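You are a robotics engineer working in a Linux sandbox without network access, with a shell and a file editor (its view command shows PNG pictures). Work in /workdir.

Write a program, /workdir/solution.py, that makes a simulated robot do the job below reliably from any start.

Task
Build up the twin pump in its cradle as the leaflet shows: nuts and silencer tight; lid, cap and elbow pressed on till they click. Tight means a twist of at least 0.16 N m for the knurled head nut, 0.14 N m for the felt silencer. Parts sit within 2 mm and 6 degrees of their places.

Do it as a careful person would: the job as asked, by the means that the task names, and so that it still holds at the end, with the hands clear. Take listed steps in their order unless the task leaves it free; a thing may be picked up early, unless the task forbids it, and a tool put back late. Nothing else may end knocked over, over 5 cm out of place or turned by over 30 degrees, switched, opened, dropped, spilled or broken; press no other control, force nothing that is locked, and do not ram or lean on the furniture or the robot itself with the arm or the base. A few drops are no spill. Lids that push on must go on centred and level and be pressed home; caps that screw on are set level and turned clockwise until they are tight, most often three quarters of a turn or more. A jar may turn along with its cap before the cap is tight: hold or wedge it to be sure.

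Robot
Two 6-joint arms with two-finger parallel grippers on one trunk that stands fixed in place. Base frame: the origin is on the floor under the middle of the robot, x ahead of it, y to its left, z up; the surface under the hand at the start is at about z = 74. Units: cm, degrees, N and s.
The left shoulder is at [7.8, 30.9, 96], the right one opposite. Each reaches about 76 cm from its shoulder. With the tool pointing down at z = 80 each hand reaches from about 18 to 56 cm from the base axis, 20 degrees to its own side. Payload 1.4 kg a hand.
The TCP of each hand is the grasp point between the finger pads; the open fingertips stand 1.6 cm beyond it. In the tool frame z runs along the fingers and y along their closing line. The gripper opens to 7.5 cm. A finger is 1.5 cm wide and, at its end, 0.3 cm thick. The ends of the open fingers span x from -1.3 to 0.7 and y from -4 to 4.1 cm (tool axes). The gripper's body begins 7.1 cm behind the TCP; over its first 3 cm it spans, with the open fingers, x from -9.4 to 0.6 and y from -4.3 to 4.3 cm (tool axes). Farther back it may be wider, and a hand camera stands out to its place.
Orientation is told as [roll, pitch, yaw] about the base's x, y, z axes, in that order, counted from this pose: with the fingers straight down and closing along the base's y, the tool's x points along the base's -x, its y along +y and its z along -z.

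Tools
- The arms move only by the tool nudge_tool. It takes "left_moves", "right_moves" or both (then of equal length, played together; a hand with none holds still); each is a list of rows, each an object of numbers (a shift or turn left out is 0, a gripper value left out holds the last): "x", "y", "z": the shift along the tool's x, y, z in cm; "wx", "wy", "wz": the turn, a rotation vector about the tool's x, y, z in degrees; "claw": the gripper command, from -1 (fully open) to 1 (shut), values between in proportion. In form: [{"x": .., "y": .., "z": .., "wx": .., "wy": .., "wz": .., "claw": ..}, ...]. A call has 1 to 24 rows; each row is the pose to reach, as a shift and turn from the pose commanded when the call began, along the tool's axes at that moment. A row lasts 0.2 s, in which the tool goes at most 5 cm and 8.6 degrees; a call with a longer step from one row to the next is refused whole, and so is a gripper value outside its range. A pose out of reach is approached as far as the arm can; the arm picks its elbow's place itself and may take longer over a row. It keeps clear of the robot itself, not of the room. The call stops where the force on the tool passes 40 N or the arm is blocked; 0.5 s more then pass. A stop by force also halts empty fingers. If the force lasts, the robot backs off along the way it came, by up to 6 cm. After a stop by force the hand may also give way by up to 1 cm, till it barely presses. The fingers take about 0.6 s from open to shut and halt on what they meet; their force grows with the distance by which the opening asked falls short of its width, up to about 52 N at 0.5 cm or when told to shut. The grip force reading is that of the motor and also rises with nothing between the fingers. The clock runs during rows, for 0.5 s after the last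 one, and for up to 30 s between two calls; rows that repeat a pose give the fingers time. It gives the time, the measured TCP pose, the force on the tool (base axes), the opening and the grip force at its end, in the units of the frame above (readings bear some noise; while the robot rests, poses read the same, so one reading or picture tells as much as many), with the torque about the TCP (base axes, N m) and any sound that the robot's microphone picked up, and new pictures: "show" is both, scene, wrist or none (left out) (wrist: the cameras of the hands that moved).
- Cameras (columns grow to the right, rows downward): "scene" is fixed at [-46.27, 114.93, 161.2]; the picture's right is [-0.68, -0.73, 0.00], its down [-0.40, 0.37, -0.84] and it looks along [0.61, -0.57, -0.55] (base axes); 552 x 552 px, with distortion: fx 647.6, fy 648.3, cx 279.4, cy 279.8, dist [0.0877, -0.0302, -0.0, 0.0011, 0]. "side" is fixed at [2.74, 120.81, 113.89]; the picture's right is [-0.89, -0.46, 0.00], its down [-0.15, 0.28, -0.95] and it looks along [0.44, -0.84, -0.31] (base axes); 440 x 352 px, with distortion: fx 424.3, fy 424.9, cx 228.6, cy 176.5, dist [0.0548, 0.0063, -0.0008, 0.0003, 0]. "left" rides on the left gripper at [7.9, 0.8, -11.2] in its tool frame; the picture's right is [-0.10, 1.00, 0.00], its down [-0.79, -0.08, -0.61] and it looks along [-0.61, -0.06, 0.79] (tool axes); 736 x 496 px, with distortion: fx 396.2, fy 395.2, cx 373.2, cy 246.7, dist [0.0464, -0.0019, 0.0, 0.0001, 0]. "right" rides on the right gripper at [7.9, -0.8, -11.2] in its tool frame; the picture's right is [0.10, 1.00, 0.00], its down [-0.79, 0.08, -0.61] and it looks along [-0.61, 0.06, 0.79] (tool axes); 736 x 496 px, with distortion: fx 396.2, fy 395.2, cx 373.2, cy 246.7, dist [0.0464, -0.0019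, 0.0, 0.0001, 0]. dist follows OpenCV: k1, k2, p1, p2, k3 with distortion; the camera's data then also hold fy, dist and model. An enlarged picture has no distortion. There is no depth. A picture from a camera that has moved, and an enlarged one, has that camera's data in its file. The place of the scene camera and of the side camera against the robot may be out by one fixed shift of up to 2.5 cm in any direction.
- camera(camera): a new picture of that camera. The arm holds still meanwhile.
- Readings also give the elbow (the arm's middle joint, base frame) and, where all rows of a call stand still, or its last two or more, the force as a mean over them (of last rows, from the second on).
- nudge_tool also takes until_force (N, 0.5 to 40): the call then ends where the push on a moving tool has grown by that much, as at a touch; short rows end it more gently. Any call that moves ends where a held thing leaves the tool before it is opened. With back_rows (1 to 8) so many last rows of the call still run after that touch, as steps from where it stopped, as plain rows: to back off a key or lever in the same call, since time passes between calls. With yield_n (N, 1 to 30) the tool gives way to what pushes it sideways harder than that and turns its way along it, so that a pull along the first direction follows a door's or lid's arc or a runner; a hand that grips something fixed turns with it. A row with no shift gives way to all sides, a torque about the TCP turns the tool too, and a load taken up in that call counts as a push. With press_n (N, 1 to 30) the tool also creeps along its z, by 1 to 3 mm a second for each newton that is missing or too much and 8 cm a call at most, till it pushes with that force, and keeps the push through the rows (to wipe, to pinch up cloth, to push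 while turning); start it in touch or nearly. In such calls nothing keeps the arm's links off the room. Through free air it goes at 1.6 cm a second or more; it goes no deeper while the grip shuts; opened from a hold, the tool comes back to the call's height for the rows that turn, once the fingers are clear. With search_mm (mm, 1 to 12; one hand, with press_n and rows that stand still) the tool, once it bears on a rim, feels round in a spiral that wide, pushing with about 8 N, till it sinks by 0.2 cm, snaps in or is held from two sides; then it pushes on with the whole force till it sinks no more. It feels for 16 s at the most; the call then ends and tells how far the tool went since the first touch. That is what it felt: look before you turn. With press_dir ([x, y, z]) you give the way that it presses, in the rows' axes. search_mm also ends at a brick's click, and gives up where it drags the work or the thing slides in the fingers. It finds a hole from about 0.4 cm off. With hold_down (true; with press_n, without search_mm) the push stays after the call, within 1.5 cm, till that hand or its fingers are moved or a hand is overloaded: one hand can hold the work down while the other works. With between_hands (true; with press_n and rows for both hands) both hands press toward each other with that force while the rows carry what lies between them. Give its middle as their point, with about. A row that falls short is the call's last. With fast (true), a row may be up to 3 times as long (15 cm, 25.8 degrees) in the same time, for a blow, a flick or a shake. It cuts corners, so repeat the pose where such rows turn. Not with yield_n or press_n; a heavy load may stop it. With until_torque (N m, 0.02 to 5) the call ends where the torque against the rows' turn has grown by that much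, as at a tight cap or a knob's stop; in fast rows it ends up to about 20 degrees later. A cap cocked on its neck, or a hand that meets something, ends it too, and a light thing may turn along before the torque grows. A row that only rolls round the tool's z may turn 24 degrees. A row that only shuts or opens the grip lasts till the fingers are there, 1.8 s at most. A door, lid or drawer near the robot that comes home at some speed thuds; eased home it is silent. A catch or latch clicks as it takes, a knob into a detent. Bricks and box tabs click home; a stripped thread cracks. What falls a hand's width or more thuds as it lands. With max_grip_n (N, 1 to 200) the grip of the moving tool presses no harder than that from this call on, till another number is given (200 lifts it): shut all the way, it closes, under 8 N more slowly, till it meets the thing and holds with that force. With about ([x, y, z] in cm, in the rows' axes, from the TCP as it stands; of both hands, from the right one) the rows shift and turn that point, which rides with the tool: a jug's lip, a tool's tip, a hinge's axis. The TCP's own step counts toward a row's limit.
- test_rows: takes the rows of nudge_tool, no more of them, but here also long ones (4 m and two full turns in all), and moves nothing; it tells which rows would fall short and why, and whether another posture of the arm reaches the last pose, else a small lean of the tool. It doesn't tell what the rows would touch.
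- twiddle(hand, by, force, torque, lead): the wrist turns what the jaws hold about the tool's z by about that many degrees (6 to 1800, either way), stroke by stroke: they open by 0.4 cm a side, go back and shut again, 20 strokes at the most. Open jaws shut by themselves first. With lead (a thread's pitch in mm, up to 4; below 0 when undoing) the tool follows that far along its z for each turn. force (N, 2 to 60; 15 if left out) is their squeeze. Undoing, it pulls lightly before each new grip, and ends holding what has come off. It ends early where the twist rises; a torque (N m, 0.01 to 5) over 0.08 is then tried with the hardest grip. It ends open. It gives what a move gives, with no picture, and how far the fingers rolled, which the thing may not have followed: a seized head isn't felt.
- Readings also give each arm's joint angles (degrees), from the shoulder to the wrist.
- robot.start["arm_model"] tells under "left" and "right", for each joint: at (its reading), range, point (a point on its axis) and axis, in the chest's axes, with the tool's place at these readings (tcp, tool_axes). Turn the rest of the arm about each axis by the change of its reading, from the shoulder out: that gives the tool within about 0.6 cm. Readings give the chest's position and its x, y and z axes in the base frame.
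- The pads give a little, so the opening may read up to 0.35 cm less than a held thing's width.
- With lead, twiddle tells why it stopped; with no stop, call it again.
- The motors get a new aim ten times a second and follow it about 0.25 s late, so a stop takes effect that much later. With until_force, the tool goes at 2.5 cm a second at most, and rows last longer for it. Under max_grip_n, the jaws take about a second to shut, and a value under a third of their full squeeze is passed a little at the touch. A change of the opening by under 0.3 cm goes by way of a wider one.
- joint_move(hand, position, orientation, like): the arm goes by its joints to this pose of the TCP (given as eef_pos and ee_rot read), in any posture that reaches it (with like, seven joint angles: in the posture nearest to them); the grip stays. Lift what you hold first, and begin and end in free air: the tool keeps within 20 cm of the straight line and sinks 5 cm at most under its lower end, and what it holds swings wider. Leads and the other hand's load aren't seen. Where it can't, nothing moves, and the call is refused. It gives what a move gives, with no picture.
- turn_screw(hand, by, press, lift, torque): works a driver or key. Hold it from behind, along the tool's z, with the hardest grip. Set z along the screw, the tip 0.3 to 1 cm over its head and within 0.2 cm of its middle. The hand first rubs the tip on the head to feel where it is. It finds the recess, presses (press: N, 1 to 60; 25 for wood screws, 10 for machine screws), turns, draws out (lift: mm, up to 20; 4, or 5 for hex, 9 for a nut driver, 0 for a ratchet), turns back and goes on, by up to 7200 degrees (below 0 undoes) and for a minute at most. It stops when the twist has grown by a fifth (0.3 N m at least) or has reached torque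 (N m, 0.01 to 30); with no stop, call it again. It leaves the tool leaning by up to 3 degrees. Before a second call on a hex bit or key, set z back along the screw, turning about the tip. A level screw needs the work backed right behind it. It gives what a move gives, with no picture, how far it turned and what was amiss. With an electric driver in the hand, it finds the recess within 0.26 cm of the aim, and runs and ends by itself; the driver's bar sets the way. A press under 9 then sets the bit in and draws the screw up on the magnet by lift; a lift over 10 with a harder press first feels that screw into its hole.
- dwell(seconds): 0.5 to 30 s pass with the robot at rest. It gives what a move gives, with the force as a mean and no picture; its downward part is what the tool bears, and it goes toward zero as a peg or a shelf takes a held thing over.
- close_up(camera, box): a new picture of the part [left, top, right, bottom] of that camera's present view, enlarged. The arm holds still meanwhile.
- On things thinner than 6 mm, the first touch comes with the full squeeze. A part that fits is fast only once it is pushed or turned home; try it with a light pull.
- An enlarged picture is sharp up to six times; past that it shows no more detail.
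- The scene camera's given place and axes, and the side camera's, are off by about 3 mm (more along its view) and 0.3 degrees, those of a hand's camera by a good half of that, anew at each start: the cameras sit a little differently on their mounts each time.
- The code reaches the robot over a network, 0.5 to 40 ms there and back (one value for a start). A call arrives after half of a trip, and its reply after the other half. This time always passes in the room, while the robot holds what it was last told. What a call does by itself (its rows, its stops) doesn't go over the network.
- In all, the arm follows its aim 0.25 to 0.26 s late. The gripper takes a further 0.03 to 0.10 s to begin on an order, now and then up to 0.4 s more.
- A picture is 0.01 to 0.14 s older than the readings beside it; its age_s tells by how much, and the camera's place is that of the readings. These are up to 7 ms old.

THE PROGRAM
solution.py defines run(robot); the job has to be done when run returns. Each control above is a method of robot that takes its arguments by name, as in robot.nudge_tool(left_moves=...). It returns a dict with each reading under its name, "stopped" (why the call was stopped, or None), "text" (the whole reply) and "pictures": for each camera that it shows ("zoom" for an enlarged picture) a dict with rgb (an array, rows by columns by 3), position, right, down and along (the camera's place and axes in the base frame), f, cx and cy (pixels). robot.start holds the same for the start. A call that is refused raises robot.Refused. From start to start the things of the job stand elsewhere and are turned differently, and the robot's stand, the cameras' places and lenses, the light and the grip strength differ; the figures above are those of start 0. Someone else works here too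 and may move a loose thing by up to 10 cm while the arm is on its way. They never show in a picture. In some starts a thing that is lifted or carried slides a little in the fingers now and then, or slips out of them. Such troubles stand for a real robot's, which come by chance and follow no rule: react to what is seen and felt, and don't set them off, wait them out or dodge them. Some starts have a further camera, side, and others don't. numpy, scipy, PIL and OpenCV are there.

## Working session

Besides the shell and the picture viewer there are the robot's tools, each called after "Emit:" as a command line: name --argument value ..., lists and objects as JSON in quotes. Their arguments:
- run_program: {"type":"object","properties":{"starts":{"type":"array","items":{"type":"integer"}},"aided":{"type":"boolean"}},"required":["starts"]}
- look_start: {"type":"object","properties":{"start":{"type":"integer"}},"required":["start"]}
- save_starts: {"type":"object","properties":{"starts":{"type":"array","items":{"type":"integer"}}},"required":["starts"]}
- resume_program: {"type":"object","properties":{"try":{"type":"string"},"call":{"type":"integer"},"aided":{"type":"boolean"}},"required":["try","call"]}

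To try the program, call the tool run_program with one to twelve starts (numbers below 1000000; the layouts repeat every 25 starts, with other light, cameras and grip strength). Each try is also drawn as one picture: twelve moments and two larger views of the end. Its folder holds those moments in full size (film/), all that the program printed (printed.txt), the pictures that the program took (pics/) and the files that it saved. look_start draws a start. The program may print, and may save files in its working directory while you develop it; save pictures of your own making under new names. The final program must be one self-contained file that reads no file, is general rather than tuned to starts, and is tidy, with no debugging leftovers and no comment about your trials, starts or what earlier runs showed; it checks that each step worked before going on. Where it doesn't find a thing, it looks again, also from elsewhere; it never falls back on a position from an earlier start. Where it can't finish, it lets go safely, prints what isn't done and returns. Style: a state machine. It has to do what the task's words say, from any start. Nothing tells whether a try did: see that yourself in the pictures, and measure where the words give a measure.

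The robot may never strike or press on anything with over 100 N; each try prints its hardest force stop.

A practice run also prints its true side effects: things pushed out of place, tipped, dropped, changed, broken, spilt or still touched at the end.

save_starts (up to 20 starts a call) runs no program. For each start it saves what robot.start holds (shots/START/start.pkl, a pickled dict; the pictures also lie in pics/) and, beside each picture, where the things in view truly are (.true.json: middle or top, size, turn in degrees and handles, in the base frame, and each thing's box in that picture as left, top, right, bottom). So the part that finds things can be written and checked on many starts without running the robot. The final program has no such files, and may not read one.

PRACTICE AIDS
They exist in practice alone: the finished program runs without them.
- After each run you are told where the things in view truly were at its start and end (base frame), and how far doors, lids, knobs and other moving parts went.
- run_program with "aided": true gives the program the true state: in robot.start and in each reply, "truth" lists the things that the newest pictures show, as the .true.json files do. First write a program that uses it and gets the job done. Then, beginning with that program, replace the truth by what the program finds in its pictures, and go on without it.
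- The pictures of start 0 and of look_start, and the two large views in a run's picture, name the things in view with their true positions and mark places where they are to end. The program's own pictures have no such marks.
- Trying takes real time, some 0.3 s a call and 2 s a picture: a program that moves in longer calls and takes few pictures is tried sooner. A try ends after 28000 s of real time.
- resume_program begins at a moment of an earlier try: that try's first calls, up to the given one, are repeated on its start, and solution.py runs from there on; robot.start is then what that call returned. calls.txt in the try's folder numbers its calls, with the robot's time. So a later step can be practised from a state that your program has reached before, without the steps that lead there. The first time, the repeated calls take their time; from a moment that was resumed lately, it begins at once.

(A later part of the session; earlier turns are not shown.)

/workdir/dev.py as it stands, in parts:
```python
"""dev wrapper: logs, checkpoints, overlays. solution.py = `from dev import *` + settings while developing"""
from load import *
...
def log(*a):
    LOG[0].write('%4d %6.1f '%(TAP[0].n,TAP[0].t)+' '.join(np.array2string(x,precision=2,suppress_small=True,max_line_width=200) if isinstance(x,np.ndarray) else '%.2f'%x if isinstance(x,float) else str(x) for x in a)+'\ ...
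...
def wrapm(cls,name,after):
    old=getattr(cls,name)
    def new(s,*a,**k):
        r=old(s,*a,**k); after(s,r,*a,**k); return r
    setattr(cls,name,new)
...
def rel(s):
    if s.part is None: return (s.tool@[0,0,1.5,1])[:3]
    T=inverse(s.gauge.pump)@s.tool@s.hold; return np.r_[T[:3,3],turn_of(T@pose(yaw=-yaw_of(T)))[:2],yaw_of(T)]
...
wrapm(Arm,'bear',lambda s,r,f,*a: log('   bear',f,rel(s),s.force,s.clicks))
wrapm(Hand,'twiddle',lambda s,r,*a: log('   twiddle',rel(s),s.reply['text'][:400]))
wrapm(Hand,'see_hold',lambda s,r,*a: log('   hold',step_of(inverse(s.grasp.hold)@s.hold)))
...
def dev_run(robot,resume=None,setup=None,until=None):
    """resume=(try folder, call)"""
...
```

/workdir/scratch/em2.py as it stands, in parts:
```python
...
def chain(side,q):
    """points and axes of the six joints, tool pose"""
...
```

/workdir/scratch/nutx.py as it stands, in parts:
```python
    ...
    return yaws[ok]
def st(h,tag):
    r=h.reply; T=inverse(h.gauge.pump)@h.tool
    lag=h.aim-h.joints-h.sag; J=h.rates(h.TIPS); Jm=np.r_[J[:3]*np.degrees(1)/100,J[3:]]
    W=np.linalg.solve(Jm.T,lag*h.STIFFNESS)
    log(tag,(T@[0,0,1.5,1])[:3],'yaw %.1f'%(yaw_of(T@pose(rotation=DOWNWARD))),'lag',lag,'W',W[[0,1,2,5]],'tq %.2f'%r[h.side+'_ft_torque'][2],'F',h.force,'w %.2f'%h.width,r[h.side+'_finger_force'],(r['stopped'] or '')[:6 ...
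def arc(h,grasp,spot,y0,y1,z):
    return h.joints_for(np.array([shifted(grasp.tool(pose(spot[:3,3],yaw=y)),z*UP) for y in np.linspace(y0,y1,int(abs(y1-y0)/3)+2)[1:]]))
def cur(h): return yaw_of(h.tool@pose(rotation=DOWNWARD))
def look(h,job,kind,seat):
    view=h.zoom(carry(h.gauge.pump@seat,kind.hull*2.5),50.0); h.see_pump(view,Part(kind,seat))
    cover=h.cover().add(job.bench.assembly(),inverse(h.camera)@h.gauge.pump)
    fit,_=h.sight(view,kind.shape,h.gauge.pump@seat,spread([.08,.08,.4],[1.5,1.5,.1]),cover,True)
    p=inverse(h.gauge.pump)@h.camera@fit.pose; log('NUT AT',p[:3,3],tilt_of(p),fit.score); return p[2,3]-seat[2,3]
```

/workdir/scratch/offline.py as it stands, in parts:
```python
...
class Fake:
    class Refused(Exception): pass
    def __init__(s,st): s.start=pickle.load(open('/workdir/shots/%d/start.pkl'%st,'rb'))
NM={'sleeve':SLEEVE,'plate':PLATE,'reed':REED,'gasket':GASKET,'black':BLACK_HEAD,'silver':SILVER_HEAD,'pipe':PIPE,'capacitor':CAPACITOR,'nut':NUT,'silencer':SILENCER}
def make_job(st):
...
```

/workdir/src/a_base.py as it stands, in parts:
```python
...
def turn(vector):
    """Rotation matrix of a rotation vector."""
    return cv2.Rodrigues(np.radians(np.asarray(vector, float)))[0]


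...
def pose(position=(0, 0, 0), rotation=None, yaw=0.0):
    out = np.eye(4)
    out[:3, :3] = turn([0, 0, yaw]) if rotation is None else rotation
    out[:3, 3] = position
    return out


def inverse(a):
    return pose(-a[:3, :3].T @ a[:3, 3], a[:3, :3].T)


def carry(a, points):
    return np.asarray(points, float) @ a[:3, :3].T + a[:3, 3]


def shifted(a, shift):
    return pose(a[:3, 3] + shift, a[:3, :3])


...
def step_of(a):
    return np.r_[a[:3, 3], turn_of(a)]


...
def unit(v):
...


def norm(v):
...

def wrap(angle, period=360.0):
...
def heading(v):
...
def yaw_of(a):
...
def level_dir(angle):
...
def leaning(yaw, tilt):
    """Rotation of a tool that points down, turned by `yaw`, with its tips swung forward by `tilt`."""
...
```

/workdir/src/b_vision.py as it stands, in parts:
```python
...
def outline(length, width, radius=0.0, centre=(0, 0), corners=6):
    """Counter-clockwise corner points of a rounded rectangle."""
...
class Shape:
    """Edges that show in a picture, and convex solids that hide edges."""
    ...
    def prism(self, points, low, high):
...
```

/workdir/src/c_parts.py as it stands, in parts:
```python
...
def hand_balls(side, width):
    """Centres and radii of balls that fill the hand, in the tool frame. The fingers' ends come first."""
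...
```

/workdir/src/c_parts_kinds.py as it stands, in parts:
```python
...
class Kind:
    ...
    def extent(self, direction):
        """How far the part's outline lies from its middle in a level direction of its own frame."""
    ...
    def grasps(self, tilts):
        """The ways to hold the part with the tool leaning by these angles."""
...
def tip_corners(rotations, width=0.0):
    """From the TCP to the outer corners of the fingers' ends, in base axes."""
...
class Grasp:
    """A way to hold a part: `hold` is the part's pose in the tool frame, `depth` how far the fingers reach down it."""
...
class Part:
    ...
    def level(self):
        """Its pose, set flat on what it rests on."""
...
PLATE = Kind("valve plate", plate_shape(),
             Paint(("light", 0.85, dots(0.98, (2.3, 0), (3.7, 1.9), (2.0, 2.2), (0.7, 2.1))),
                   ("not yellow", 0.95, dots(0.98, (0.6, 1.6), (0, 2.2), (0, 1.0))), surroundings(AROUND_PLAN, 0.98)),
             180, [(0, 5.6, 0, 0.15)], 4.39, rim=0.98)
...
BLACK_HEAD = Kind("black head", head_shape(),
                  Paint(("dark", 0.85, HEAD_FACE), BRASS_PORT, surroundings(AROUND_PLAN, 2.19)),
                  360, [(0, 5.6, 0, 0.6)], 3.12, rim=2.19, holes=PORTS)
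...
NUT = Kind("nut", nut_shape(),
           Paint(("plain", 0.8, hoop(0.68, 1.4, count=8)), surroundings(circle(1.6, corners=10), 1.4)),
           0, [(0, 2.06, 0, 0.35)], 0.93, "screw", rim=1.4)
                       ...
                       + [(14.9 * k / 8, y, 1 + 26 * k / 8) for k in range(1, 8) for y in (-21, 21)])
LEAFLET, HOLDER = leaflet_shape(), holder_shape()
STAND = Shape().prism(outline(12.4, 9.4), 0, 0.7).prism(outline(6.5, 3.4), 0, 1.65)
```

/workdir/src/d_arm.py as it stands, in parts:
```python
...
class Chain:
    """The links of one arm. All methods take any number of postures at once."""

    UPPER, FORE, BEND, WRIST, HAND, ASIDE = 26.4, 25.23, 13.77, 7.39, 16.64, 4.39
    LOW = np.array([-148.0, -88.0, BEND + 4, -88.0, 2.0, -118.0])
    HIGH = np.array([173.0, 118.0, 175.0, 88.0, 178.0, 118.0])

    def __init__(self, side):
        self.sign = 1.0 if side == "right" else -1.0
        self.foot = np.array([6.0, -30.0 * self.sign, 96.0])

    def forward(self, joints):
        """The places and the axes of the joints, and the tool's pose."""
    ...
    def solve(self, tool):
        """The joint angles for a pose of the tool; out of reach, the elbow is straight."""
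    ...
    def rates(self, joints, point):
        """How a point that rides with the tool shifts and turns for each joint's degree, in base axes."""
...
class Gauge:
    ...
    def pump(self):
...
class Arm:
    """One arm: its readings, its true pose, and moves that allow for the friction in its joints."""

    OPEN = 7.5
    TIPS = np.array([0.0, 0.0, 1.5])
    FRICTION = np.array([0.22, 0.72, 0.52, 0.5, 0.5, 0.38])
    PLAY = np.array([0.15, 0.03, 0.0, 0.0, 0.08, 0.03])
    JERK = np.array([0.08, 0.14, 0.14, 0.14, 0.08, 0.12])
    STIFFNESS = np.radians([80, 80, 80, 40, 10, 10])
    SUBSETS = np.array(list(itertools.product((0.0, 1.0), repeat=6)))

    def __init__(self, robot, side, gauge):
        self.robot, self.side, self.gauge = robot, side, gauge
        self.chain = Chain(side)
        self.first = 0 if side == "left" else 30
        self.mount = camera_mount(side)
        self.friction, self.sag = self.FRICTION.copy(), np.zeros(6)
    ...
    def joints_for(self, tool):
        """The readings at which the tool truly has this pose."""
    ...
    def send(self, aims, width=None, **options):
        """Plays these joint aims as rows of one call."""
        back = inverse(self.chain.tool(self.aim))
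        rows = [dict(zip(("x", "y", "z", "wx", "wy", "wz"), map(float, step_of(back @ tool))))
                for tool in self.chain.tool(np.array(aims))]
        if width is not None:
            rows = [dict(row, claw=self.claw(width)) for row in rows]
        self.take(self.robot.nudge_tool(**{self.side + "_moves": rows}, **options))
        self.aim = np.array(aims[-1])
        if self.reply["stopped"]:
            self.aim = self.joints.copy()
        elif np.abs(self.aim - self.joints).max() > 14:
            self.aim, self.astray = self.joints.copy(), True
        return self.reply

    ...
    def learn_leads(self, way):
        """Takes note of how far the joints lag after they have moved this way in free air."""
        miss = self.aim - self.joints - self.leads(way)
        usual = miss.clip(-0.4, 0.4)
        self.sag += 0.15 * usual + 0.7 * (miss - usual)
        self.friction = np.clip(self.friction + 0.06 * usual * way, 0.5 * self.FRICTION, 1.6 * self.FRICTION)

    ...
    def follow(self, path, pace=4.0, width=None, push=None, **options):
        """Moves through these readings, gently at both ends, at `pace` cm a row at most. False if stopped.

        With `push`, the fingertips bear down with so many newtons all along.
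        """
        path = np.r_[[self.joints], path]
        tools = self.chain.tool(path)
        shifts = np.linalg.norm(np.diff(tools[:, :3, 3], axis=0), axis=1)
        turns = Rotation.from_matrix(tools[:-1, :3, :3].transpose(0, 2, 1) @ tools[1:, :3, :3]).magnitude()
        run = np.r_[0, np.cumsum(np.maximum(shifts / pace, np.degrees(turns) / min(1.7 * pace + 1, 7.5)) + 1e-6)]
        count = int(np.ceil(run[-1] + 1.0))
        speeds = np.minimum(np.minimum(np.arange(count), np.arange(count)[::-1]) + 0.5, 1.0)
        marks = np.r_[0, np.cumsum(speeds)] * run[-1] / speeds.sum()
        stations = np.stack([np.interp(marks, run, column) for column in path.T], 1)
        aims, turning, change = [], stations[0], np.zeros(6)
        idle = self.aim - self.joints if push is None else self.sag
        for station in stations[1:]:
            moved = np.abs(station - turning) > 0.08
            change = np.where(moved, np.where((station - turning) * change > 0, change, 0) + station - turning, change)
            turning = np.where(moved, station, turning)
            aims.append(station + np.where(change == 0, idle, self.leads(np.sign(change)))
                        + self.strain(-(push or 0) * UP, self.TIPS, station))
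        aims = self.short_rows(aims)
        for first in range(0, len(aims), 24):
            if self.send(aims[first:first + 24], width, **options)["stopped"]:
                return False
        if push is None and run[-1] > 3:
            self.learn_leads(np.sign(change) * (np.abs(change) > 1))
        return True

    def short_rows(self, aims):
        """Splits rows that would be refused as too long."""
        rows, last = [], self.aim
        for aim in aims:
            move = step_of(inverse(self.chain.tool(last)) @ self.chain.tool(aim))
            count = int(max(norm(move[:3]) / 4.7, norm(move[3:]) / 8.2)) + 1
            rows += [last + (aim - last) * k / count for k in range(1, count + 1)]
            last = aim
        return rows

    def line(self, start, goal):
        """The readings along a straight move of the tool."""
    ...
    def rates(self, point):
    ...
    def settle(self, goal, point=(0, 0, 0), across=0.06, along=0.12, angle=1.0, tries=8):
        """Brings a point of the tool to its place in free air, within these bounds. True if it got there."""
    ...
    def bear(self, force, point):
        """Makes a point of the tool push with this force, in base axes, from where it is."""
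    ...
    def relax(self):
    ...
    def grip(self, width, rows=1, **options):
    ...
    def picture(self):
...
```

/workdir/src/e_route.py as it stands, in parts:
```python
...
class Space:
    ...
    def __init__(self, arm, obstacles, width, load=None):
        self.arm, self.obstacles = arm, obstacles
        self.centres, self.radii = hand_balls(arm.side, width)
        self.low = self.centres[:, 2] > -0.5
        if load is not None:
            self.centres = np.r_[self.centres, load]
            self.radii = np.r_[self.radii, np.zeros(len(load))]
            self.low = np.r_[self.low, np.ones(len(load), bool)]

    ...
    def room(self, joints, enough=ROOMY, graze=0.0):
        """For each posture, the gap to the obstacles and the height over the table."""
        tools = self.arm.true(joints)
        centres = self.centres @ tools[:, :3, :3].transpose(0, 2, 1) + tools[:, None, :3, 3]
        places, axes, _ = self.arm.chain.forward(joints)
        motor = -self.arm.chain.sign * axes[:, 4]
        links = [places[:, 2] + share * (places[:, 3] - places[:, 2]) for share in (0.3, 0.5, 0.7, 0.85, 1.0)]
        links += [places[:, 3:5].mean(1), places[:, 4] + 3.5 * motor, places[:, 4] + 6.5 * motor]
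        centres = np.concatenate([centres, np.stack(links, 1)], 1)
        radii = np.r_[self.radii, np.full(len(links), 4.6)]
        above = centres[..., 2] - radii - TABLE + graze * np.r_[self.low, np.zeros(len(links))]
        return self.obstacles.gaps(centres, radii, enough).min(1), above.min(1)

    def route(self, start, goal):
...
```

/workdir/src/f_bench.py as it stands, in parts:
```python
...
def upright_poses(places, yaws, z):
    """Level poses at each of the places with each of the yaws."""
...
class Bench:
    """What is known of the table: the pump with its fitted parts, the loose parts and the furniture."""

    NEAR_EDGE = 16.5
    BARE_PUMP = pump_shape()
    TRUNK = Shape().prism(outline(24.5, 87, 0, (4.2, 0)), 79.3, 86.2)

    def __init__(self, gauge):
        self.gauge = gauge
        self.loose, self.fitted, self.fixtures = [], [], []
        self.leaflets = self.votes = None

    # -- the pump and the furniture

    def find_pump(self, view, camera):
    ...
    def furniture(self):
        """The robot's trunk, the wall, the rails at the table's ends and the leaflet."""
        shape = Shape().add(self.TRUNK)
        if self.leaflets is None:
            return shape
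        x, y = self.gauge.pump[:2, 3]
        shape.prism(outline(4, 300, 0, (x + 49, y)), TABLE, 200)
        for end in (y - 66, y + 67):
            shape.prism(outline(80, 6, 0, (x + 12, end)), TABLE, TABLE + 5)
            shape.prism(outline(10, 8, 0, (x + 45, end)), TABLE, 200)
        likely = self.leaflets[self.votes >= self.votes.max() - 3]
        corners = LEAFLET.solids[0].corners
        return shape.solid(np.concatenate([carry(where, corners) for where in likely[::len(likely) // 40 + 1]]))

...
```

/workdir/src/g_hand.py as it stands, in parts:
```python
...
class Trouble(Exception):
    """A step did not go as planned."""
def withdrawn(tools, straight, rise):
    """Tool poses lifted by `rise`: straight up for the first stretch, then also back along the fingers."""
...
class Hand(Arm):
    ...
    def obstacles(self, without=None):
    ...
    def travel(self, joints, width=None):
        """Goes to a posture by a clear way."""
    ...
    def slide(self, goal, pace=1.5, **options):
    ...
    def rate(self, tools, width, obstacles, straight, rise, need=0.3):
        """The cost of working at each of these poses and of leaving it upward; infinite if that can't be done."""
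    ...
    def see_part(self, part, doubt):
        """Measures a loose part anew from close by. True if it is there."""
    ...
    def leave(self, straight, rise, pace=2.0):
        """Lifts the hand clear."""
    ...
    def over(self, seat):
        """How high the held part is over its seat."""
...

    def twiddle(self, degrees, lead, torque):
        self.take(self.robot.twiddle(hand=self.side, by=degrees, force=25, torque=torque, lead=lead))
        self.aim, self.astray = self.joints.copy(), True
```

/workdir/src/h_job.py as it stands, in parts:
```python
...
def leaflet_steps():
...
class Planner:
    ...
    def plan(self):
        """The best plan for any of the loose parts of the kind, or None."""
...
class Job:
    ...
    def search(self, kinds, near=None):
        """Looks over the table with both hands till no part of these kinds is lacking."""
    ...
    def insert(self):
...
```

```bash
cd /workdir && cat > /tmp/ed.py <<'E'
import re
def sub(f,a,b):
    s=open(f).read(); assert s.count(a)==1,(f,a[:60],s.count(a)); open(f,'w').write(s.replace(a,b))
E
cp /tmp/ed.py tools/ed.py; cat > /tmp/e1.py <<'E'
import sys; sys.path.insert(0,'/workdir/tools')
from ed import sub
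f='src/d_arm.py'
sub(f,"BEND + 4, -88.0","BEND + 11, -88.0")
sub(f,'''        back = inverse(self.chain.tool(self.aim))
        rows = [dict(zip(("x", "y", "z", "wx", "wy", "wz"), map(float, step_of(back @ tool))))
                for tool in self.chain.tool(np.array(aims))]''','''        back = inverse(self.chain.tool(self.aim))
        rows = [dict(zip(("x", "y", "z", "wx", "wy", "wz"), map(float, step_of(back @ tool))))
                for tool in self.chain.tool(np.array(aims))]''')
sub(f,'''        elif np.abs(self.aim - self.joints).max() > 14:''','''        elif "out of reach" in self.reply["text"] or np.abs(self.aim - self.joints).max() > 14:''')
sub(f,'''        self.sag += 0.15 * usual + 0.7 * (miss - usual)
''','''        self.sag = np.clip(self.sag + 0.15 * usual + 0.7 * (miss - usual).clip(-self.SAG / 2, self.SAG / 2), -self.SAG, self.SAG)
''')
sub(f,'''    STIFFNESS =''','''    SAG = np.array([0.4, 1.2, 1.0, 1.0, 3.0, 2.0])
    STIFFNESS =''')
sub(f,'''        path = np.r_[[self.joints], path]
''','''        path, stride = np.r_[[self.joints], path], 3 if options.get("fast") else 1
''')
sub(f,'''        run = np.r_[0, np.cumsum(np.maximum(shifts / pace, np.degrees(turns) / min(1.7 * pace + 1, 7.5)) + 1e-6)]
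        count = int(np.ceil(run[-1] + 1.0))
        speeds = np.minimum(np.minimum(np.arange(count), np.arange(count)[::-1]) + 0.5, 1.0)
''','''        swings = np.abs(np.diff(path[:, :3], axis=0)).max(1)
        needs = [shifts / pace, np.degrees(turns) / min(1.7 * pace + 1, 7.5 * stride), swings / min(1.5 + 2 * pace, 8)]
        run = np.r_[0, np.cumsum(np.max(needs, 0) + 1e-6)]
        ease = 2.5 if path[-1, 2] < 70 and run[-1] > 1.5 else 1.0
        count = int(np.ceil(run[-1] + (1 + ease) / 2))
        speeds = np.minimum(np.minimum(np.arange(count) + 0.5, (np.arange(count)[::-1] + 0.5) / ease), 1.0)
''')
sub(f,"aims = self.short_rows(aims)\n","aims = self.short_rows(aims, stride)\n")
sub(f,'''    def short_rows(self, aims):
        """Splits rows that would be refused as too long."""
        rows, last = [], self.aim
        for aim in aims:
            move = step_of(inverse(self.chain.tool(last)) @ self.chain.tool(aim))
            count = int(max(norm(move[:3]) / 4.7, norm(move[3:]) / 8.2)) + 1
''','''    def short_rows(self, aims, stride=1):
        """Keeps the aims short of a straight elbow, and splits rows that would be refused as too long."""
        rows, last = [], self.aim
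        for aim in np.maximum(aims, Chain.LOW - 1.5):
            move = step_of(inverse(self.chain.tool(last)) @ self.chain.tool(aim))
            count = int(max(norm(move[:3]) / 4.7, norm(move[3:]) / 8.2) / stride) + 1
''')
f='src/e_route.py'
sub(f,'''        self.centres, self.radii = hand_balls(arm.side, width)
''','''        self.hand = self.centres, self.radii = hand_balls(arm.side, width)
''')
sub(f,'''        return self.obstacles.gaps(centres, radii, enough).min(1), above.min(1)
''','''        gaps = np.minimum(self.obstacles.gaps(centres, radii, enough).min(1), self.own_gaps(joints, enough))
        return gaps, above.min(1)

    def own_gaps(self, joints, enough):
        """How near the hand comes to the trunk and to its own arm, by the readings, as the robot itself judges it."""
        (centres, radii), (places, _, tools) = self.hand, self.arm.chain.forward(joints)
        centres = centres @ tools[:, :3, :3].transpose(0, 2, 1) + tools[:, None, :3, 3]
        upper, offsets = unit(places[:, 2:3] - places[:, 1:2]), centres - places[:, 1:2]
        along = (offsets * upper).sum(2, keepdims=True).clip(0, Chain.UPPER)
        gaps = [np.linalg.norm(offsets - along * upper, axis=2) - radii - 5.5,
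                np.linalg.norm((centres - self.arm.chain.foot)[..., :2], axis=2) - radii - 6.6,
                TRUNK.gaps(centres, radii, enough + 0.9) - 0.9]
        return np.min(gaps, (0, 2))
''')
sub('src/f_bench.py','''    TRUNK = Shape().prism(outline(24.5, 87, 0, (4.2, 0)), 79.3, 86.2)
''','')
sub('src/f_bench.py','Shape().add(self.TRUNK)','Shape().add(TRUNK)')
sub('src/c_parts_kinds.py','''LEAFLET, HOLDER =''','''TRUNK = Shape().prism(outline(24.5, 87, 0, (4.2, 0)), 79.3, 86.2)
LEAFLET, HOLDER =''')
f='src/g_hand.py'
s=open(f).read(); s=s[:s.index('    def twiddle(')]+'''    # -- screwing

    def stroke_plan(self, kind, spot, obstacles):
        """The grasp that turns a part farthest at this spot, and the yaws at which a stroke begins and ends."""
        yaws = heading(spot[:3, 3] - self.chain.foot) + np.arange(130, -131, -5.0)
        poses, best = upright_poses(spot[None, :3, 3], yaws, spot[2, 3]), (0, None, 0, 0)
        for grasp in kind.grasps((13, 8, 20)):
            free = self.rate(grasp.tool(poses), grasp.wide, obstacles, 20, 1.0, 0.1) < 3.2
            free &= self.joints_for(grasp.tool(poses))[:, 2] > Chain.BEND + 28
            ends = np.flatnonzero(np.diff(np.r_[False, free, False])).reshape(-1, 2)
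            for first, last in ends:
                if last - first > best[0] + 3:
                    best = last - first, grasp, yaws[first], yaws[last - 1]
        if best[0] < 8:
            raise Trouble("no room to turn the %s" % kind.name)
        return best[1:]

    def yaw_at(self, spot, hold):
        """The yaw of a part held so, counted on from the arm's heading without a jump."""
        ahead = heading(spot[:3, 3] - self.chain.foot)
        return ahead + wrap(yaw_of(self.tool @ hold) - ahead)

    def swing(self, spot, hold, yaw, pace, **options):
        """Turns the hand about the upright line through the spot. False if it was stopped."""
        now = self.yaw_at(spot, hold)
        poses = upright_poses(spot[None, :3, 3], np.linspace(now, yaw, int(abs(yaw - now) / 3) + 2)[1:], spot[2, 3])
        return self.follow(self.joints_for(poses @ inverse(hold)), pace, fast=pace > 4, **options)

    @property
    def twist(self):
        """The clockwise torque that the hand puts on what it holds, friction included."""
        return self.reply[self.side + "_ft_torque"][2]
'''
open(f,'w').write(s)
sub('dev.py',"wrapm(Hand,'twiddle',lambda s,r,*a: log('   twiddle',rel(s),s.reply['text'][:400]))","""def st(h,tag):
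    r=h.reply; T=inverse(h.gauge.pump)@h.tool
    lag=h.aim-h.joints-h.sag; J=h.rates(h.TIPS); Jm=np.r_[J[:3]*np.degrees(1)/100,J[3:]]
    W=np.linalg.solve(Jm.T,lag*h.STIFFNESS)
    log(tag,(T@[0,0,1.5,1])[:3],'yaw %.1f'%(yaw_of(T@pose(rotation=DOWNWARD))),'lag',lag,'W',W[[0,1,2,5]],'tq %.2f'%r[h.side+'_ft_torque'][2],'F',h.force,'w %.2f'%h.width,(r['stopped'] or '')[:60],r['text'].partition('heard:')[2][:20].split('\\n')[0])
wrapm(Hand,'swing',lambda s,r,*a,**k: st(s,'   swing'))""")
E
./py /tmp/e1.py && cat > solution.py <<'E'
import sys; sys.path[:0]=['/workdir/scratch','/workdir']
from dev import *
ST=int(os.getcwd().split('start')[-1])
def nut(robot):
    from nutx import look
    job=dev_run(robot,('020_start2',858),until=lambda j:True); h=job.fitter; seat=job.plan.target; kind=NUT
    spot=h.gauge.pump@seat; g,y0,y1=h.stroke_plan(kind,spot,job.bench.obstacles()); log('plan',g.tilt,y0,y1); z=h.over(seat); st(h,'start')
    h.swing(shifted(spot,z*UP),h.hold,h.yaw_at(spot,h.hold)-60,4.0,push=3.0)
    slow=0
    for k in range(14):
        h.relax(); h.part=None; h.grip(g.wide); st(h,'open')
        h.swing(shifted(spot,(z+.3)*UP),g.hold,y0,8.0)
        z=look(h,job,kind,seat); spot=h.gauge.pump@seat; at=shifted(spot,z*UP)
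        h.settle(g.tool(pose(at[:3,3],yaw=y0)),h.TIPS,0.12,0.1,1.5,4); h.grip(0.0); st(h,'shut')
        if z>0.03 and not slow:
            if not h.swing(at,g.hold,y1,8.0,push=3.0,until_torque=0.3): slow=1
        else:
            slow+=1
            for y in np.arange(y0-20,y1,-20): h.swing(at,g.hold,y,3.0,push=3.0)
            if slow>3: break
    h.relax(); h.grip(g.wide); h.swing(shifted(spot,(z+.3)*UP),g.hold,y0,8.0); look(h,job,kind,seat)
def tops(h,part,obst,tilts,inside):
    """upper pad on the top near the near edge"""
    k=part.kind; out=[]; own=Shape().add(k.shape,part.level)
    for tilt,sway,roll in itertools.product(tilts,(0,-15,15,-30,30),(90,-90)):
        hd=heading(part.place-h.chain.foot)
        for aim in (0,-30,30,-60,60):
            R=turn([0,0,hd])@leaning(sway,tilt)@turn([0,0,roll]); s=np.sign(R[2,1]); w=(k.rim-0.3)/np.sin(np.radians(tilt))-0.3
            d=-level_dir(hd+aim); P=part.level[:3,3]+d*(k.extent(d@part.level[:3,:3])-inside)+k.rim*UP
            if -own.gaps((P-1.0*UP*0)[None]-[0,0,k.rim/2],0.0,1)[0]<0.7*inside: continue
            pt=np.array([0.2,s*w/2,1.47]); T=pose(P-R@pt,R)
            low=carry(T,[(x,-s*w/2,z) for x,z in((.6,1.5),(-.8,1.35),(0,1.45))]); low[:,2]=TABLE+k.rim/2
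            gap=own.gaps(low,0.0,1).min()
            c=h.rate(T[None],w,obst,1.5,8.5,0.3)[0]
            if gap>0.15 and np.isfinite(c): out.append((c+abs(sway)*.01-min(gap,.4),T,w,pt,tilt,sway,roll,gap))
    return min(out,key=lambda o:o[0]) if out else None
def rims(h,part,obst,tilts,over,rolls):
    k=part.kind; out=[]; hd=heading(part.place-h.chain.foot); d=level_dir(hd)
    for tilt,sway,roll in itertools.product(tilts,(0,),rolls):
        R=turn([0,0,hd])@leaning(sway,tilt)@turn([0,0,roll]); C=tip_corners(R,0.0); low=C[np.argsort(C[:,2])[:2]].mean(0)
        P=part.level[:3,3]+d*(k.extent(d@part.level[:3,:3])+over)+k.rim*UP; T=pose(P-low,R)
        c=h.rate(T[None],0.3,obst,1.5,8.5,0.3)[0]
        if np.isfinite(c): out.append((c+.02*tilt,T,0.0,low@R,tilt,sway,roll,0))
    return min(out,key=lambda o:o[0]) if out else None
def rake(job,part,find,push,length=5):
    h=min(job.hands,key=lambda h:norm(part.place-h.chain.foot)); job.use(h); o=find(h,part,job.bench.obstacles(part))
    log('RAKE',part.kind.name,'r %.1f'%norm((part.place-h.chain.foot)[:2]),o and o[4:],push)
    if o is None: return
    _,T,w,pt=o[:4]; g=Grasp(inverse(T)@part.level,w,0,0); p0=part.pose.copy()
    h.travel(h.joints_for(withdrawn(T,1.5,8.5)),max(w,0.05)); h.see_part(part,0.6)
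    h.slide(withdrawn(g.tool(part.level),1.5,2.0),1.5); ok=h.see_part(part,0.25); p0=part.pose.copy()
    T=g.tool(part.pose); h.settle(shifted(T,0.6*UP),pt,0.15,0.25,2.5,6); tag=lambda t:log(t,carry(h.tool,pt)-carry(T,pt),h.joints[2],h.aim-h.joints,h.force)
    tag('over'); h.bear(-0.5*push*UP,pt); tag('half'); h.bear(-push*UP,pt); tag('full'); h.picture()
    shift=-length*level_dir(heading(part.place-h.chain.foot)); s0=h.tool
    for f in (0.3,0.6,1.0): h.follow(h.line(h.tool,shifted(s0,f*shift)),0.6,push=push); tag('pull'); h.picture()
    h.relax(); h.leave(1.5,8.5)
    for f in (0.8,0.4,0):
        part.pose=shifted(p0,f*shift)
        if h.see_part(part,1.0): break
    else: log('lost'); job.bench.loose.remove(part); job.search([part.kind],part.place); part=min([p for p in job.bench.loose if p.kind is part.kind],key=lambda p:norm(p.place-p0[:3,3]))
    log('MOVED',part.place-p0[:3,3],wrap(yaw_of(part.pose)-yaw_of(p0)))
def run(robot):
    if ST==2: return nut(robot)
    job=dev_run(robot,until=lambda j:j.state=='choose')
    far=lambda k:max([p for p in job.bench.loose if p.kind is k],key=lambda p:min(norm(p.place-h.chain.foot) for h in job.hands))
    top=lambda tilts,ins:(lambda h,p,o:tops(h,p,o,tilts,ins)); rim=lambda tilts,over,rolls:(lambda h,p,o:rims(h,p,o,tilts,over,rolls))
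    todo={3:[(BLACK_HEAD,top((45,50,55,60),.7),5),(BLACK_HEAD,top((40,45),.9),3),(PLATE,rim((45,50),.8,(0,90,-90)),3)],
          6:[(BLACK_HEAD,top((45,50,55,60),.6),7),(BLACK_HEAD,top((40,45,50),.9),10),(PLATE,rim((50,55,60),.8,(90,-90)),3)],
          13:[(BLACK_HEAD,rim((55,),1.5,(90,-90)),3),(BLACK_HEAD,rim((45,),1.0,(90,-90)),3),(BLACK_HEAD,top((45,50),.8),5)],
          17:[(NUT,rim((55,60),.6,(90,-90)),2),(NUT,rim((40,45),.6,(0,)),2),(PLATE,rim((45,),.7,(0,)),3)]}[ST]
    for k,find,push in todo:
        try: rake(job,far(k),find,push)
        except Trouble as e: log('TROUBLE',e)
E
cat > /tmp/t.py <<'E'
import os; os.makedirs('/tmp/x_start3',exist_ok=True)
from offline import *
os.chdir('/tmp/x_start3'); 
src=open('/workdir/solution.py').read().replace('from dev import *','').replace("ST=int","#"); os.chdir('/workdir'); exec(src)
for st,k in ((3,BLACK_HEAD),(6,BLACK_HEAD),(13,BLACK_HEAD),(17,NUT),(18,BLACK_HEAD),(24,BLACK_HEAD),(16,BLACK_HEAD),(8,BLACK_HEAD)):
    job=make_job(st); p=max([p for p in job.bench.loose if p.kind is k],key=lambda p:min(norm(p.place-h.chain.foot) for h in job.hands)); h=min(job.hands,key=lambda h:norm(p.place-h.chain.foot))
    o=tops(h,p,job.bench.obstacles(p),(45,50,55,60),.7); r=rims(h,p,job.bench.obstacles(p),(45,50,55,60),.6,(0,90,-90))
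    print(st,o and (o[0],)+o[4:],r and (r[0],)+r[4:])
    if st in(3,17,8):
      for s in leaflet_steps()[13:17]: 
        g,a,b=job.fitter.stroke_plan(NUT,job.bench.gauge.pump@s.seat,job.bench.obstacles()); print('  ',g.tilt,round(a),round(b))
E
./py /tmp/t.py
```

```text
3 (np.float64(-0.14011268756636497), 45, 0, -90, np.float64(0.9136473144247219)) None
   13 111 -119
   13 110 -120
   8 95 -135
   13 91 -139
6 (np.float64(-0.14428760754681252), 45, 0, 90, np.float64(0.8673031998064857)) None
13 (np.float64(-0.14837151164122914), 45, 0, -90, np.float64(0.7781346980217663)) (np.float64(0.9), 45, 0, 0, 0)
17 None (np.float64(1.463584049164841), 60, 0, 90, 0)
   13 125 -105
   13 127 -103
   13 108 -122
   13 107 -123
18 (np.float64(-0.14589247981367387), 50, 0, -90, np.float64(0.44733253333630785)) None
24 (np.float64(-0.14408955712825272), 45, 0, 90, np.float64(0.4199011640055943)) None
16 (np.float64(-0.14482360064580724), 45, 0, 90, np.float64(0.9582882446787266)) None
8 (np.float64(0.8132545604515313), 50, -15, -90, np.float64(0.24638903125634215)) None
   13 125 -105
   13 127 -103
   13 108 -122
   13 107 -123
```

Emit:
run_program --starts '[3,6,13,17]' --aided true

```text
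start 3: the program ran to its end; ended at 195 s after 113 calls; force stops 0; side effects: none; picture: runs/023_start3/film.png
truly, at the start (base frame, cm): twin cylinder sleeve middle [23.7, 45.1, 75.6], turned 41.0 degrees; pegged valve plate middle [65.3, 19.3, 74.8], turned 98.0 degrees; reed valve middle [31.2, 39.3, 74.4], turned 47.0 degrees; head gasket middle [40.5, 63.0, 75.8], turned -90.0 degrees; black intake head middle [73.4, 57.4, 75.1], turned -47.0 degrees; twin cylinder sleeve middle [56.2, 27.8, 75.6], turned -170.0 degrees; pegged valve plate middle [35.4, -1.4, 74.8], turned 111.0 degrees; reed valve middle [32.8, 9.2, 74.4], turned 90.0 degrees; head gasket middle [57.0, -21.0, 75.8], turned -90.0 degrees; silver outlet head middle [33.9, -29.9, 75.1], turned -137.0 degrees; copper link pipe middle [29.0, 21.0, 76.4], turned -90.0 degrees; twin pump capacitor middle [65.4, 48.3, 77.6], turned -7.0 degrees; knurled head nut middle [37.5, 41.0, 74.7], turned 122.0 degrees; knurled head nut middle [52.9, 60.8, 74.7], turned -148.0 degrees; knurled head nut middle [46.5, 1.4, 74.7], turned 110.0 degrees; knurled head nut middle [55.1, -11.1, 74.7], turned 161.0 degrees
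truly, at the end (base frame, cm): twin cylinder sleeve middle [23.7, 45.1, 75.6], turned 41.0 degrees; pegged valve plate middle [64.4, 19.4, 74.8], turned 98.0 degrees; reed valve middle [31.2, 39.3, 74.4], turned 47.0 degrees; head gasket middle [40.5, 63.0, 75.8], turned -90.0 degrees; black intake head middle [73.4, 57.4, 75.1], turned -47.0 degrees; twin cylinder sleeve middle [56.2, 27.8, 75.6], turned -170.0 degrees; pegged valve plate middle [35.4, -1.4, 74.8], turned 111.0 degrees; reed valve middle [32.8, 9.2, 74.4], turned 90.0 degrees; head gasket middle [57.0, -21.0, 75.8], turned -90.0 degrees; silver outlet head middle [33.9, -29.9, 75.1], turned -137.0 degrees; copper link pipe middle [29.0, 21.0, 76.4], turned -90.0 degrees; twin pump capacitor middle [65.4, 48.3, 77.6], turned -7.0 degrees; knurled head nut middle [37.5, 41.0, 74.7], turned 122.0 degrees; knurled head nut middle [52.9, 60.8, 74.7], turned -148.0 degrees; knurled head nut middle [46.5, 1.4, 74.7], turned 110.0 degrees; felt silencer middle [45.6, 39.7, 76.8], turned -115.0 degrees
fitted 0 pump [43.48 20.78 74.27]

start 6: the program ran to its end; ended at 177 s after 101 calls; force stops 0; side effects: none; picture: runs/023_start6/film.png
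truly, at the start (base frame, cm): twin cylinder sleeve middle [30.4, 34.6, 75.6], turned 161.0 degrees; pegged valve plate middle [70.1, 45.1, 74.8], turned 144.0 degrees; reed valve middle [51.8, 12.5, 74.4], turned 2.0 degrees; head gasket middle [40.4, 62.9, 75.8], turned -91.0 degrees; black intake head middle [71.8, 63.2, 75.1], turned -62.0 degrees; twin cylinder sleeve middle [65.5, 26.4, 75.6], turned 95.0 degrees; pegged valve plate middle [36.5, -19.3, 74.8], turned 162.0 degrees; reed valve middle [49.4, -30.6, 74.4], turned 138.0 degrees; head gasket middle [57.0, -21.0, 75.8], turned -90.0 degrees; silver outlet head middle [42.6, -2.3, 75.1], turned 110.0 degrees; copper link pipe middle [29.0, 21.0, 76.4], turned -90.0 degrees; twin pump capacitor middle [35.7, 56.3, 77.6], turned -117.0 degrees; knurled head nut middle [49.0, 41.5, 74.7], turned 25.0 degrees; knurled head nut middle [52.0, 70.9, 74.7], turned -121.0 degrees; knurled head nut middle [51.0, -6.9, 74.7], turned -93.0 degrees; knurled head nut middle [32.9, 4.9, 74.7], turned 51.0 degrees
truly, at the end (base frame, cm): twin cylinder sleeve middle [30.4, 34.6, 75.6], turned 161.0 degrees; pegged valve plate middle [69.0, 44.9, 74.8], turned 145.0 degrees; head gasket middle [40.4, 62.9, 75.8], turned -91.0 degrees; black intake head middle [71.8, 63.2, 75.1], turned -62.0 degrees; twin cylinder sleeve middle [65.5, 26.4, 75.6], turned 95.0 degrees; pegged valve plate middle [36.5, -19.3, 74.8], turned 162.0 degrees; reed valve middle [49.4, -30.6, 74.4], turned 138.0 degrees; head gasket middle [57.0, -21.0, 75.8], turned -90.0 degrees; silver outlet head middle [42.6, -2.3, 75.1], turned 110.0 degrees; copper link pipe middle [29.0, 21.0, 76.4], turned -90.0 degrees; twin pump capacitor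 middle [35.7, 56.3, 77.6], turned -117.0 degrees; knurled head nut middle [49.0, 41.5, 74.7], turned 25.0 degrees; knurled head nut middle [52.0, 70.9, 74.7], turned -121.0 degrees; knurled head nut middle [51.0, -6.9, 74.7], turned -93.0 degrees; knurled head nut middle [32.9, 4.9, 74.7], turned 51.0 degrees; felt silencer middle [22.5, 40.9, 76.8], turned 91.0 degrees
fitted 0 pump [42.49 21.26 74.3 ]

start 13: the program ran to its end; ended at 155 s after 96 calls; force stops 0; side effects: none; picture: runs/023_start13/film.png
truly, at the start (base frame, cm): twin cylinder sleeve middle [62.2, 37.2, 75.6], turned -80.0 degrees; pegged valve plate middle [49.0, 40.5, 74.8], turned 24.0 degrees; reed valve middle [32.9, 19.6, 74.4], turned 68.0 degrees; head gasket middle [40.5, 63.0, 75.8], turned -90.0 degrees; black intake head middle [63.2, 51.1, 75.1], turned -4.0 degrees; twin cylinder sleeve middle [46.5, -35.7, 75.6], turned 161.0 degrees; pegged valve plate middle [56.8, 4.5, 74.8], turned -75.0 degrees; reed valve middle [56.9, 24.3, 74.4], turned 6.0 degrees; head gasket middle [57.0, -21.0, 75.8], turned -90.0 degrees; silver outlet head middle [43.0, -6.2, 75.1], turned -179.0 degrees; copper link pipe middle [29.0, 21.0, 76.4], turned -90.0 degrees; twin pump capacitor middle [68.8, 20.3, 77.6], turned -103.0 degrees; knurled head nut middle [56.3, 34.3, 74.7], turned 154.0 degrees; knurled head nut middle [73.7, 58.7, 74.7], turned 150.0 degrees; knurled head nut middle [42.4, 2.6, 74.7], turned -173.0 degrees; knurled head nut middle [56.6, 19.0, 74.7], turned 68.0 degrees
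truly, at the end (base frame, cm): twin cylinder sleeve middle [62.2, 37.2, 75.6], turned -80.0 degrees; pegged valve plate middle [49.0, 40.5, 74.8], turned 24.0 degrees; reed valve middle [32.9, 19.6, 74.4], turned 68.0 degrees; head gasket middle [40.5, 63.0, 75.8], turned -90.0 degrees; black intake head middle [62.2, 50.7, 75.1], turned -3.0 degrees; twin cylinder sleeve middle [46.5, -35.7, 75.6], turned 161.0 degrees; pegged valve plate middle [56.8, 4.5, 74.8], turned -75.0 degrees; reed valve middle [56.9, 24.3, 74.4], turned 6.0 degrees; head gasket middle [57.0, -21.0, 75.8], turned -90.0 degrees; silver outlet head middle [43.0, -6.2, 75.1], turned -179.0 degrees; copper link pipe middle [29.0, 21.0, 76.4], turned -90.0 degrees; twin pump capacitor middle [68.8, 20.3, 77.6], turned -103.0 degrees; knurled head nut middle [56.3, 34.3, 74.7], turned 154.0 degrees; knurled head nut middle [73.7, 58.7, 74.7], turned 150.0 degrees; knurled head nut middle [42.4, 2.6, 74.7], turned -173.0 degrees; knurled head nut middle [56.6, 19.0, 74.7], turned 68.0 degrees
fitted 0 pump [42.95 21.27 74.3 ]

start 17: the program ran to its end; ended at 186 s after 98 calls; force stops 0; side effects: none; picture: runs/023_start17/film.png
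truly, at the start (base frame, cm): twin cylinder sleeve middle [25.5, -8.5, 75.6], turned -124.0 degrees; pegged valve plate middle [43.2, -8.8, 74.8], turned -43.0 degrees; reed valve middle [52.5, 2.6, 74.4], turned 48.0 degrees; head gasket middle [40.5, 13.0, 75.8], turned -90.0 degrees; black intake head middle [50.4, 24.3, 75.1], turned 64.0 degrees; twin cylinder sleeve middle [50.3, -45.7, 75.6], turned 86.0 degrees; pegged valve plate middle [59.4, -55.3, 74.8], turned -140.0 degrees; reed valve middle [43.1, -51.6, 74.4], turned 120.0 degrees; head gasket middle [57.0, -71.0, 75.8], turned -90.0 degrees; silver outlet head middle [24.2, -63.4, 75.1], turned 162.0 degrees; copper link pipe middle [29.0, -29.0, 76.4], turned -90.0 degrees; twin pump capacitor middle [58.3, -23.7, 77.6], turned 39.0 degrees; knurled head nut middle [61.3, 17.2, 74.7], turned -61.0 degrees; knurled head nut middle [32.8, -11.1, 74.7], turned 137.0 degrees; knurled head nut middle [48.1, -57.7, 74.7], turned 170.0 degrees; knurled head nut middle [53.8, -82.9, 74.7], turned 149.0 degrees
truly, at the end (base frame, cm): twin cylinder sleeve middle [25.5, -8.5, 75.6], turned -124.0 degrees; pegged valve plate middle [43.2, -8.8, 74.8], turned -43.0 degrees; reed valve middle [52.5, 2.6, 74.4], turned 48.0 degrees; head gasket middle [40.5, 13.0, 75.8], turned -90.0 degrees; black intake head middle [50.4, 24.3, 75.1], turned 64.0 degrees; twin cylinder sleeve middle [50.3, -45.7, 75.6], turned 86.0 degrees; pegged valve plate middle [59.2, -55.2, 74.8], turned -140.0 degrees; reed valve middle [43.1, -51.6, 74.4], turned 120.0 degrees; head gasket middle [57.0, -71.0, 75.8], turned -90.0 degrees; silver outlet head middle [24.2, -63.4, 75.1], turned 162.0 degrees; copper link pipe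 middle [29.0, -29.0, 76.4], turned -90.0 degrees; twin pump capacitor middle [58.3, -23.7, 77.6], turned 39.0 degrees; knurled head nut middle [61.3, 17.2, 74.7], turned -61.0 degrees; knurled head nut middle [32.8, -11.1, 74.7], turned 137.0 degrees; knurled head nut middle [48.1, -57.7, 74.7], turned 170.0 degrees; knurled head nut middle [52.1, -80.8, 75.1], turned -138.0 degrees
fitted 0 pump [ 42.32 -29.11  74.31]
```

Emit:
resume_program --try "020_start2" --call 858 --aided true

```text
start 2: the program ran to its end; ended at 1347 s after 144 calls; force stops 0; side effects: none; picture: runs/024_start2/film.png
truly, at the start (base frame, cm): twin cylinder sleeve middle [60.2, 43.5, 75.6], turned 71.0 degrees; pegged valve plate middle [61.8, 26.3, 74.8], turned 43.0 degrees; reed valve middle [24.1, 63.9, 74.4], turned 94.0 degrees; head gasket middle [40.5, 63.0, 75.8], turned -90.0 degrees; black intake head middle [49.4, 49.6, 75.1], turned 129.0 degrees; twin cylinder sleeve middle [60.7, 11.4, 75.6], turned -19.0 degrees; pegged valve plate middle [41.0, 2.5, 74.8], turned -96.0 degrees; reed valve middle [26.6, 7.2, 74.4], turned 57.0 degrees; head gasket middle [57.0, -21.0, 75.8], turned -90.0 degrees; silver outlet head middle [26.8, -19.9, 75.1], turned 62.0 degrees; copper link pipe middle [29.0, 21.0, 76.4], turned -90.0 degrees; twin pump capacitor middle [63.1, 62.2, 77.6], turned 97.0 degrees; knurled head nut middle [31.8, 34.2, 74.7], turned 147.0 degrees; knurled head nut middle [54.1, 60.6, 74.7], turned 68.0 degrees; knurled head nut middle [57.6, 0.5, 74.7], turned -123.0 degrees; knurled head nut middle [47.7, -6.4, 74.7], turned 75.0 degrees
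truly, at the end (base frame, cm): twin cylinder sleeve middle [43.0, 27.0, 86.6], turned 56.0 degrees; pegged valve plate middle [46.9, -6.3, 76.0], turned -159.0 degrees; head gasket middle [43.0, 26.9, 89.5], turned -90.0 degrees; black intake head middle [43.0, 27.0, 90.8], turned -90.0 degrees; twin cylinder sleeve middle [43.0, 14.9, 86.6], turned -50.0 degrees; pegged valve plate middle [43.0, 27.0, 89.2], turned -90.0 degrees; reed valve middle [42.8, 15.3, 88.1], turned 90.0 degrees; head gasket middle [42.8, 15.4, 91.3], turned -90.0 degrees; silver outlet head middle [43.8, 18.6, 87.2], turned -30.0 degrees; copper link pipe middle [29.0, 21.0, 76.4], turned -90.0 degrees; twin pump capacitor middle [54.5, 31.8, 75.5], turned -74.0 degrees; knurled head nut middle [46.4, 26.9, 92.4], turned -33.0 degrees; knurled head nut middle [54.1, 60.6, 74.7], turned 68.0 degrees; knurled head nut middle [57.6, 0.5, 74.7], turned -123.0 degrees; felt silencer middle [33.2, 46.9, 76.8], turned -54.0 degrees; outlet elbow middle [54.1, 15.7, 75.4], turned -176.0 degrees
fitted 13 pump [43.39 20.82 74.3 ]
```

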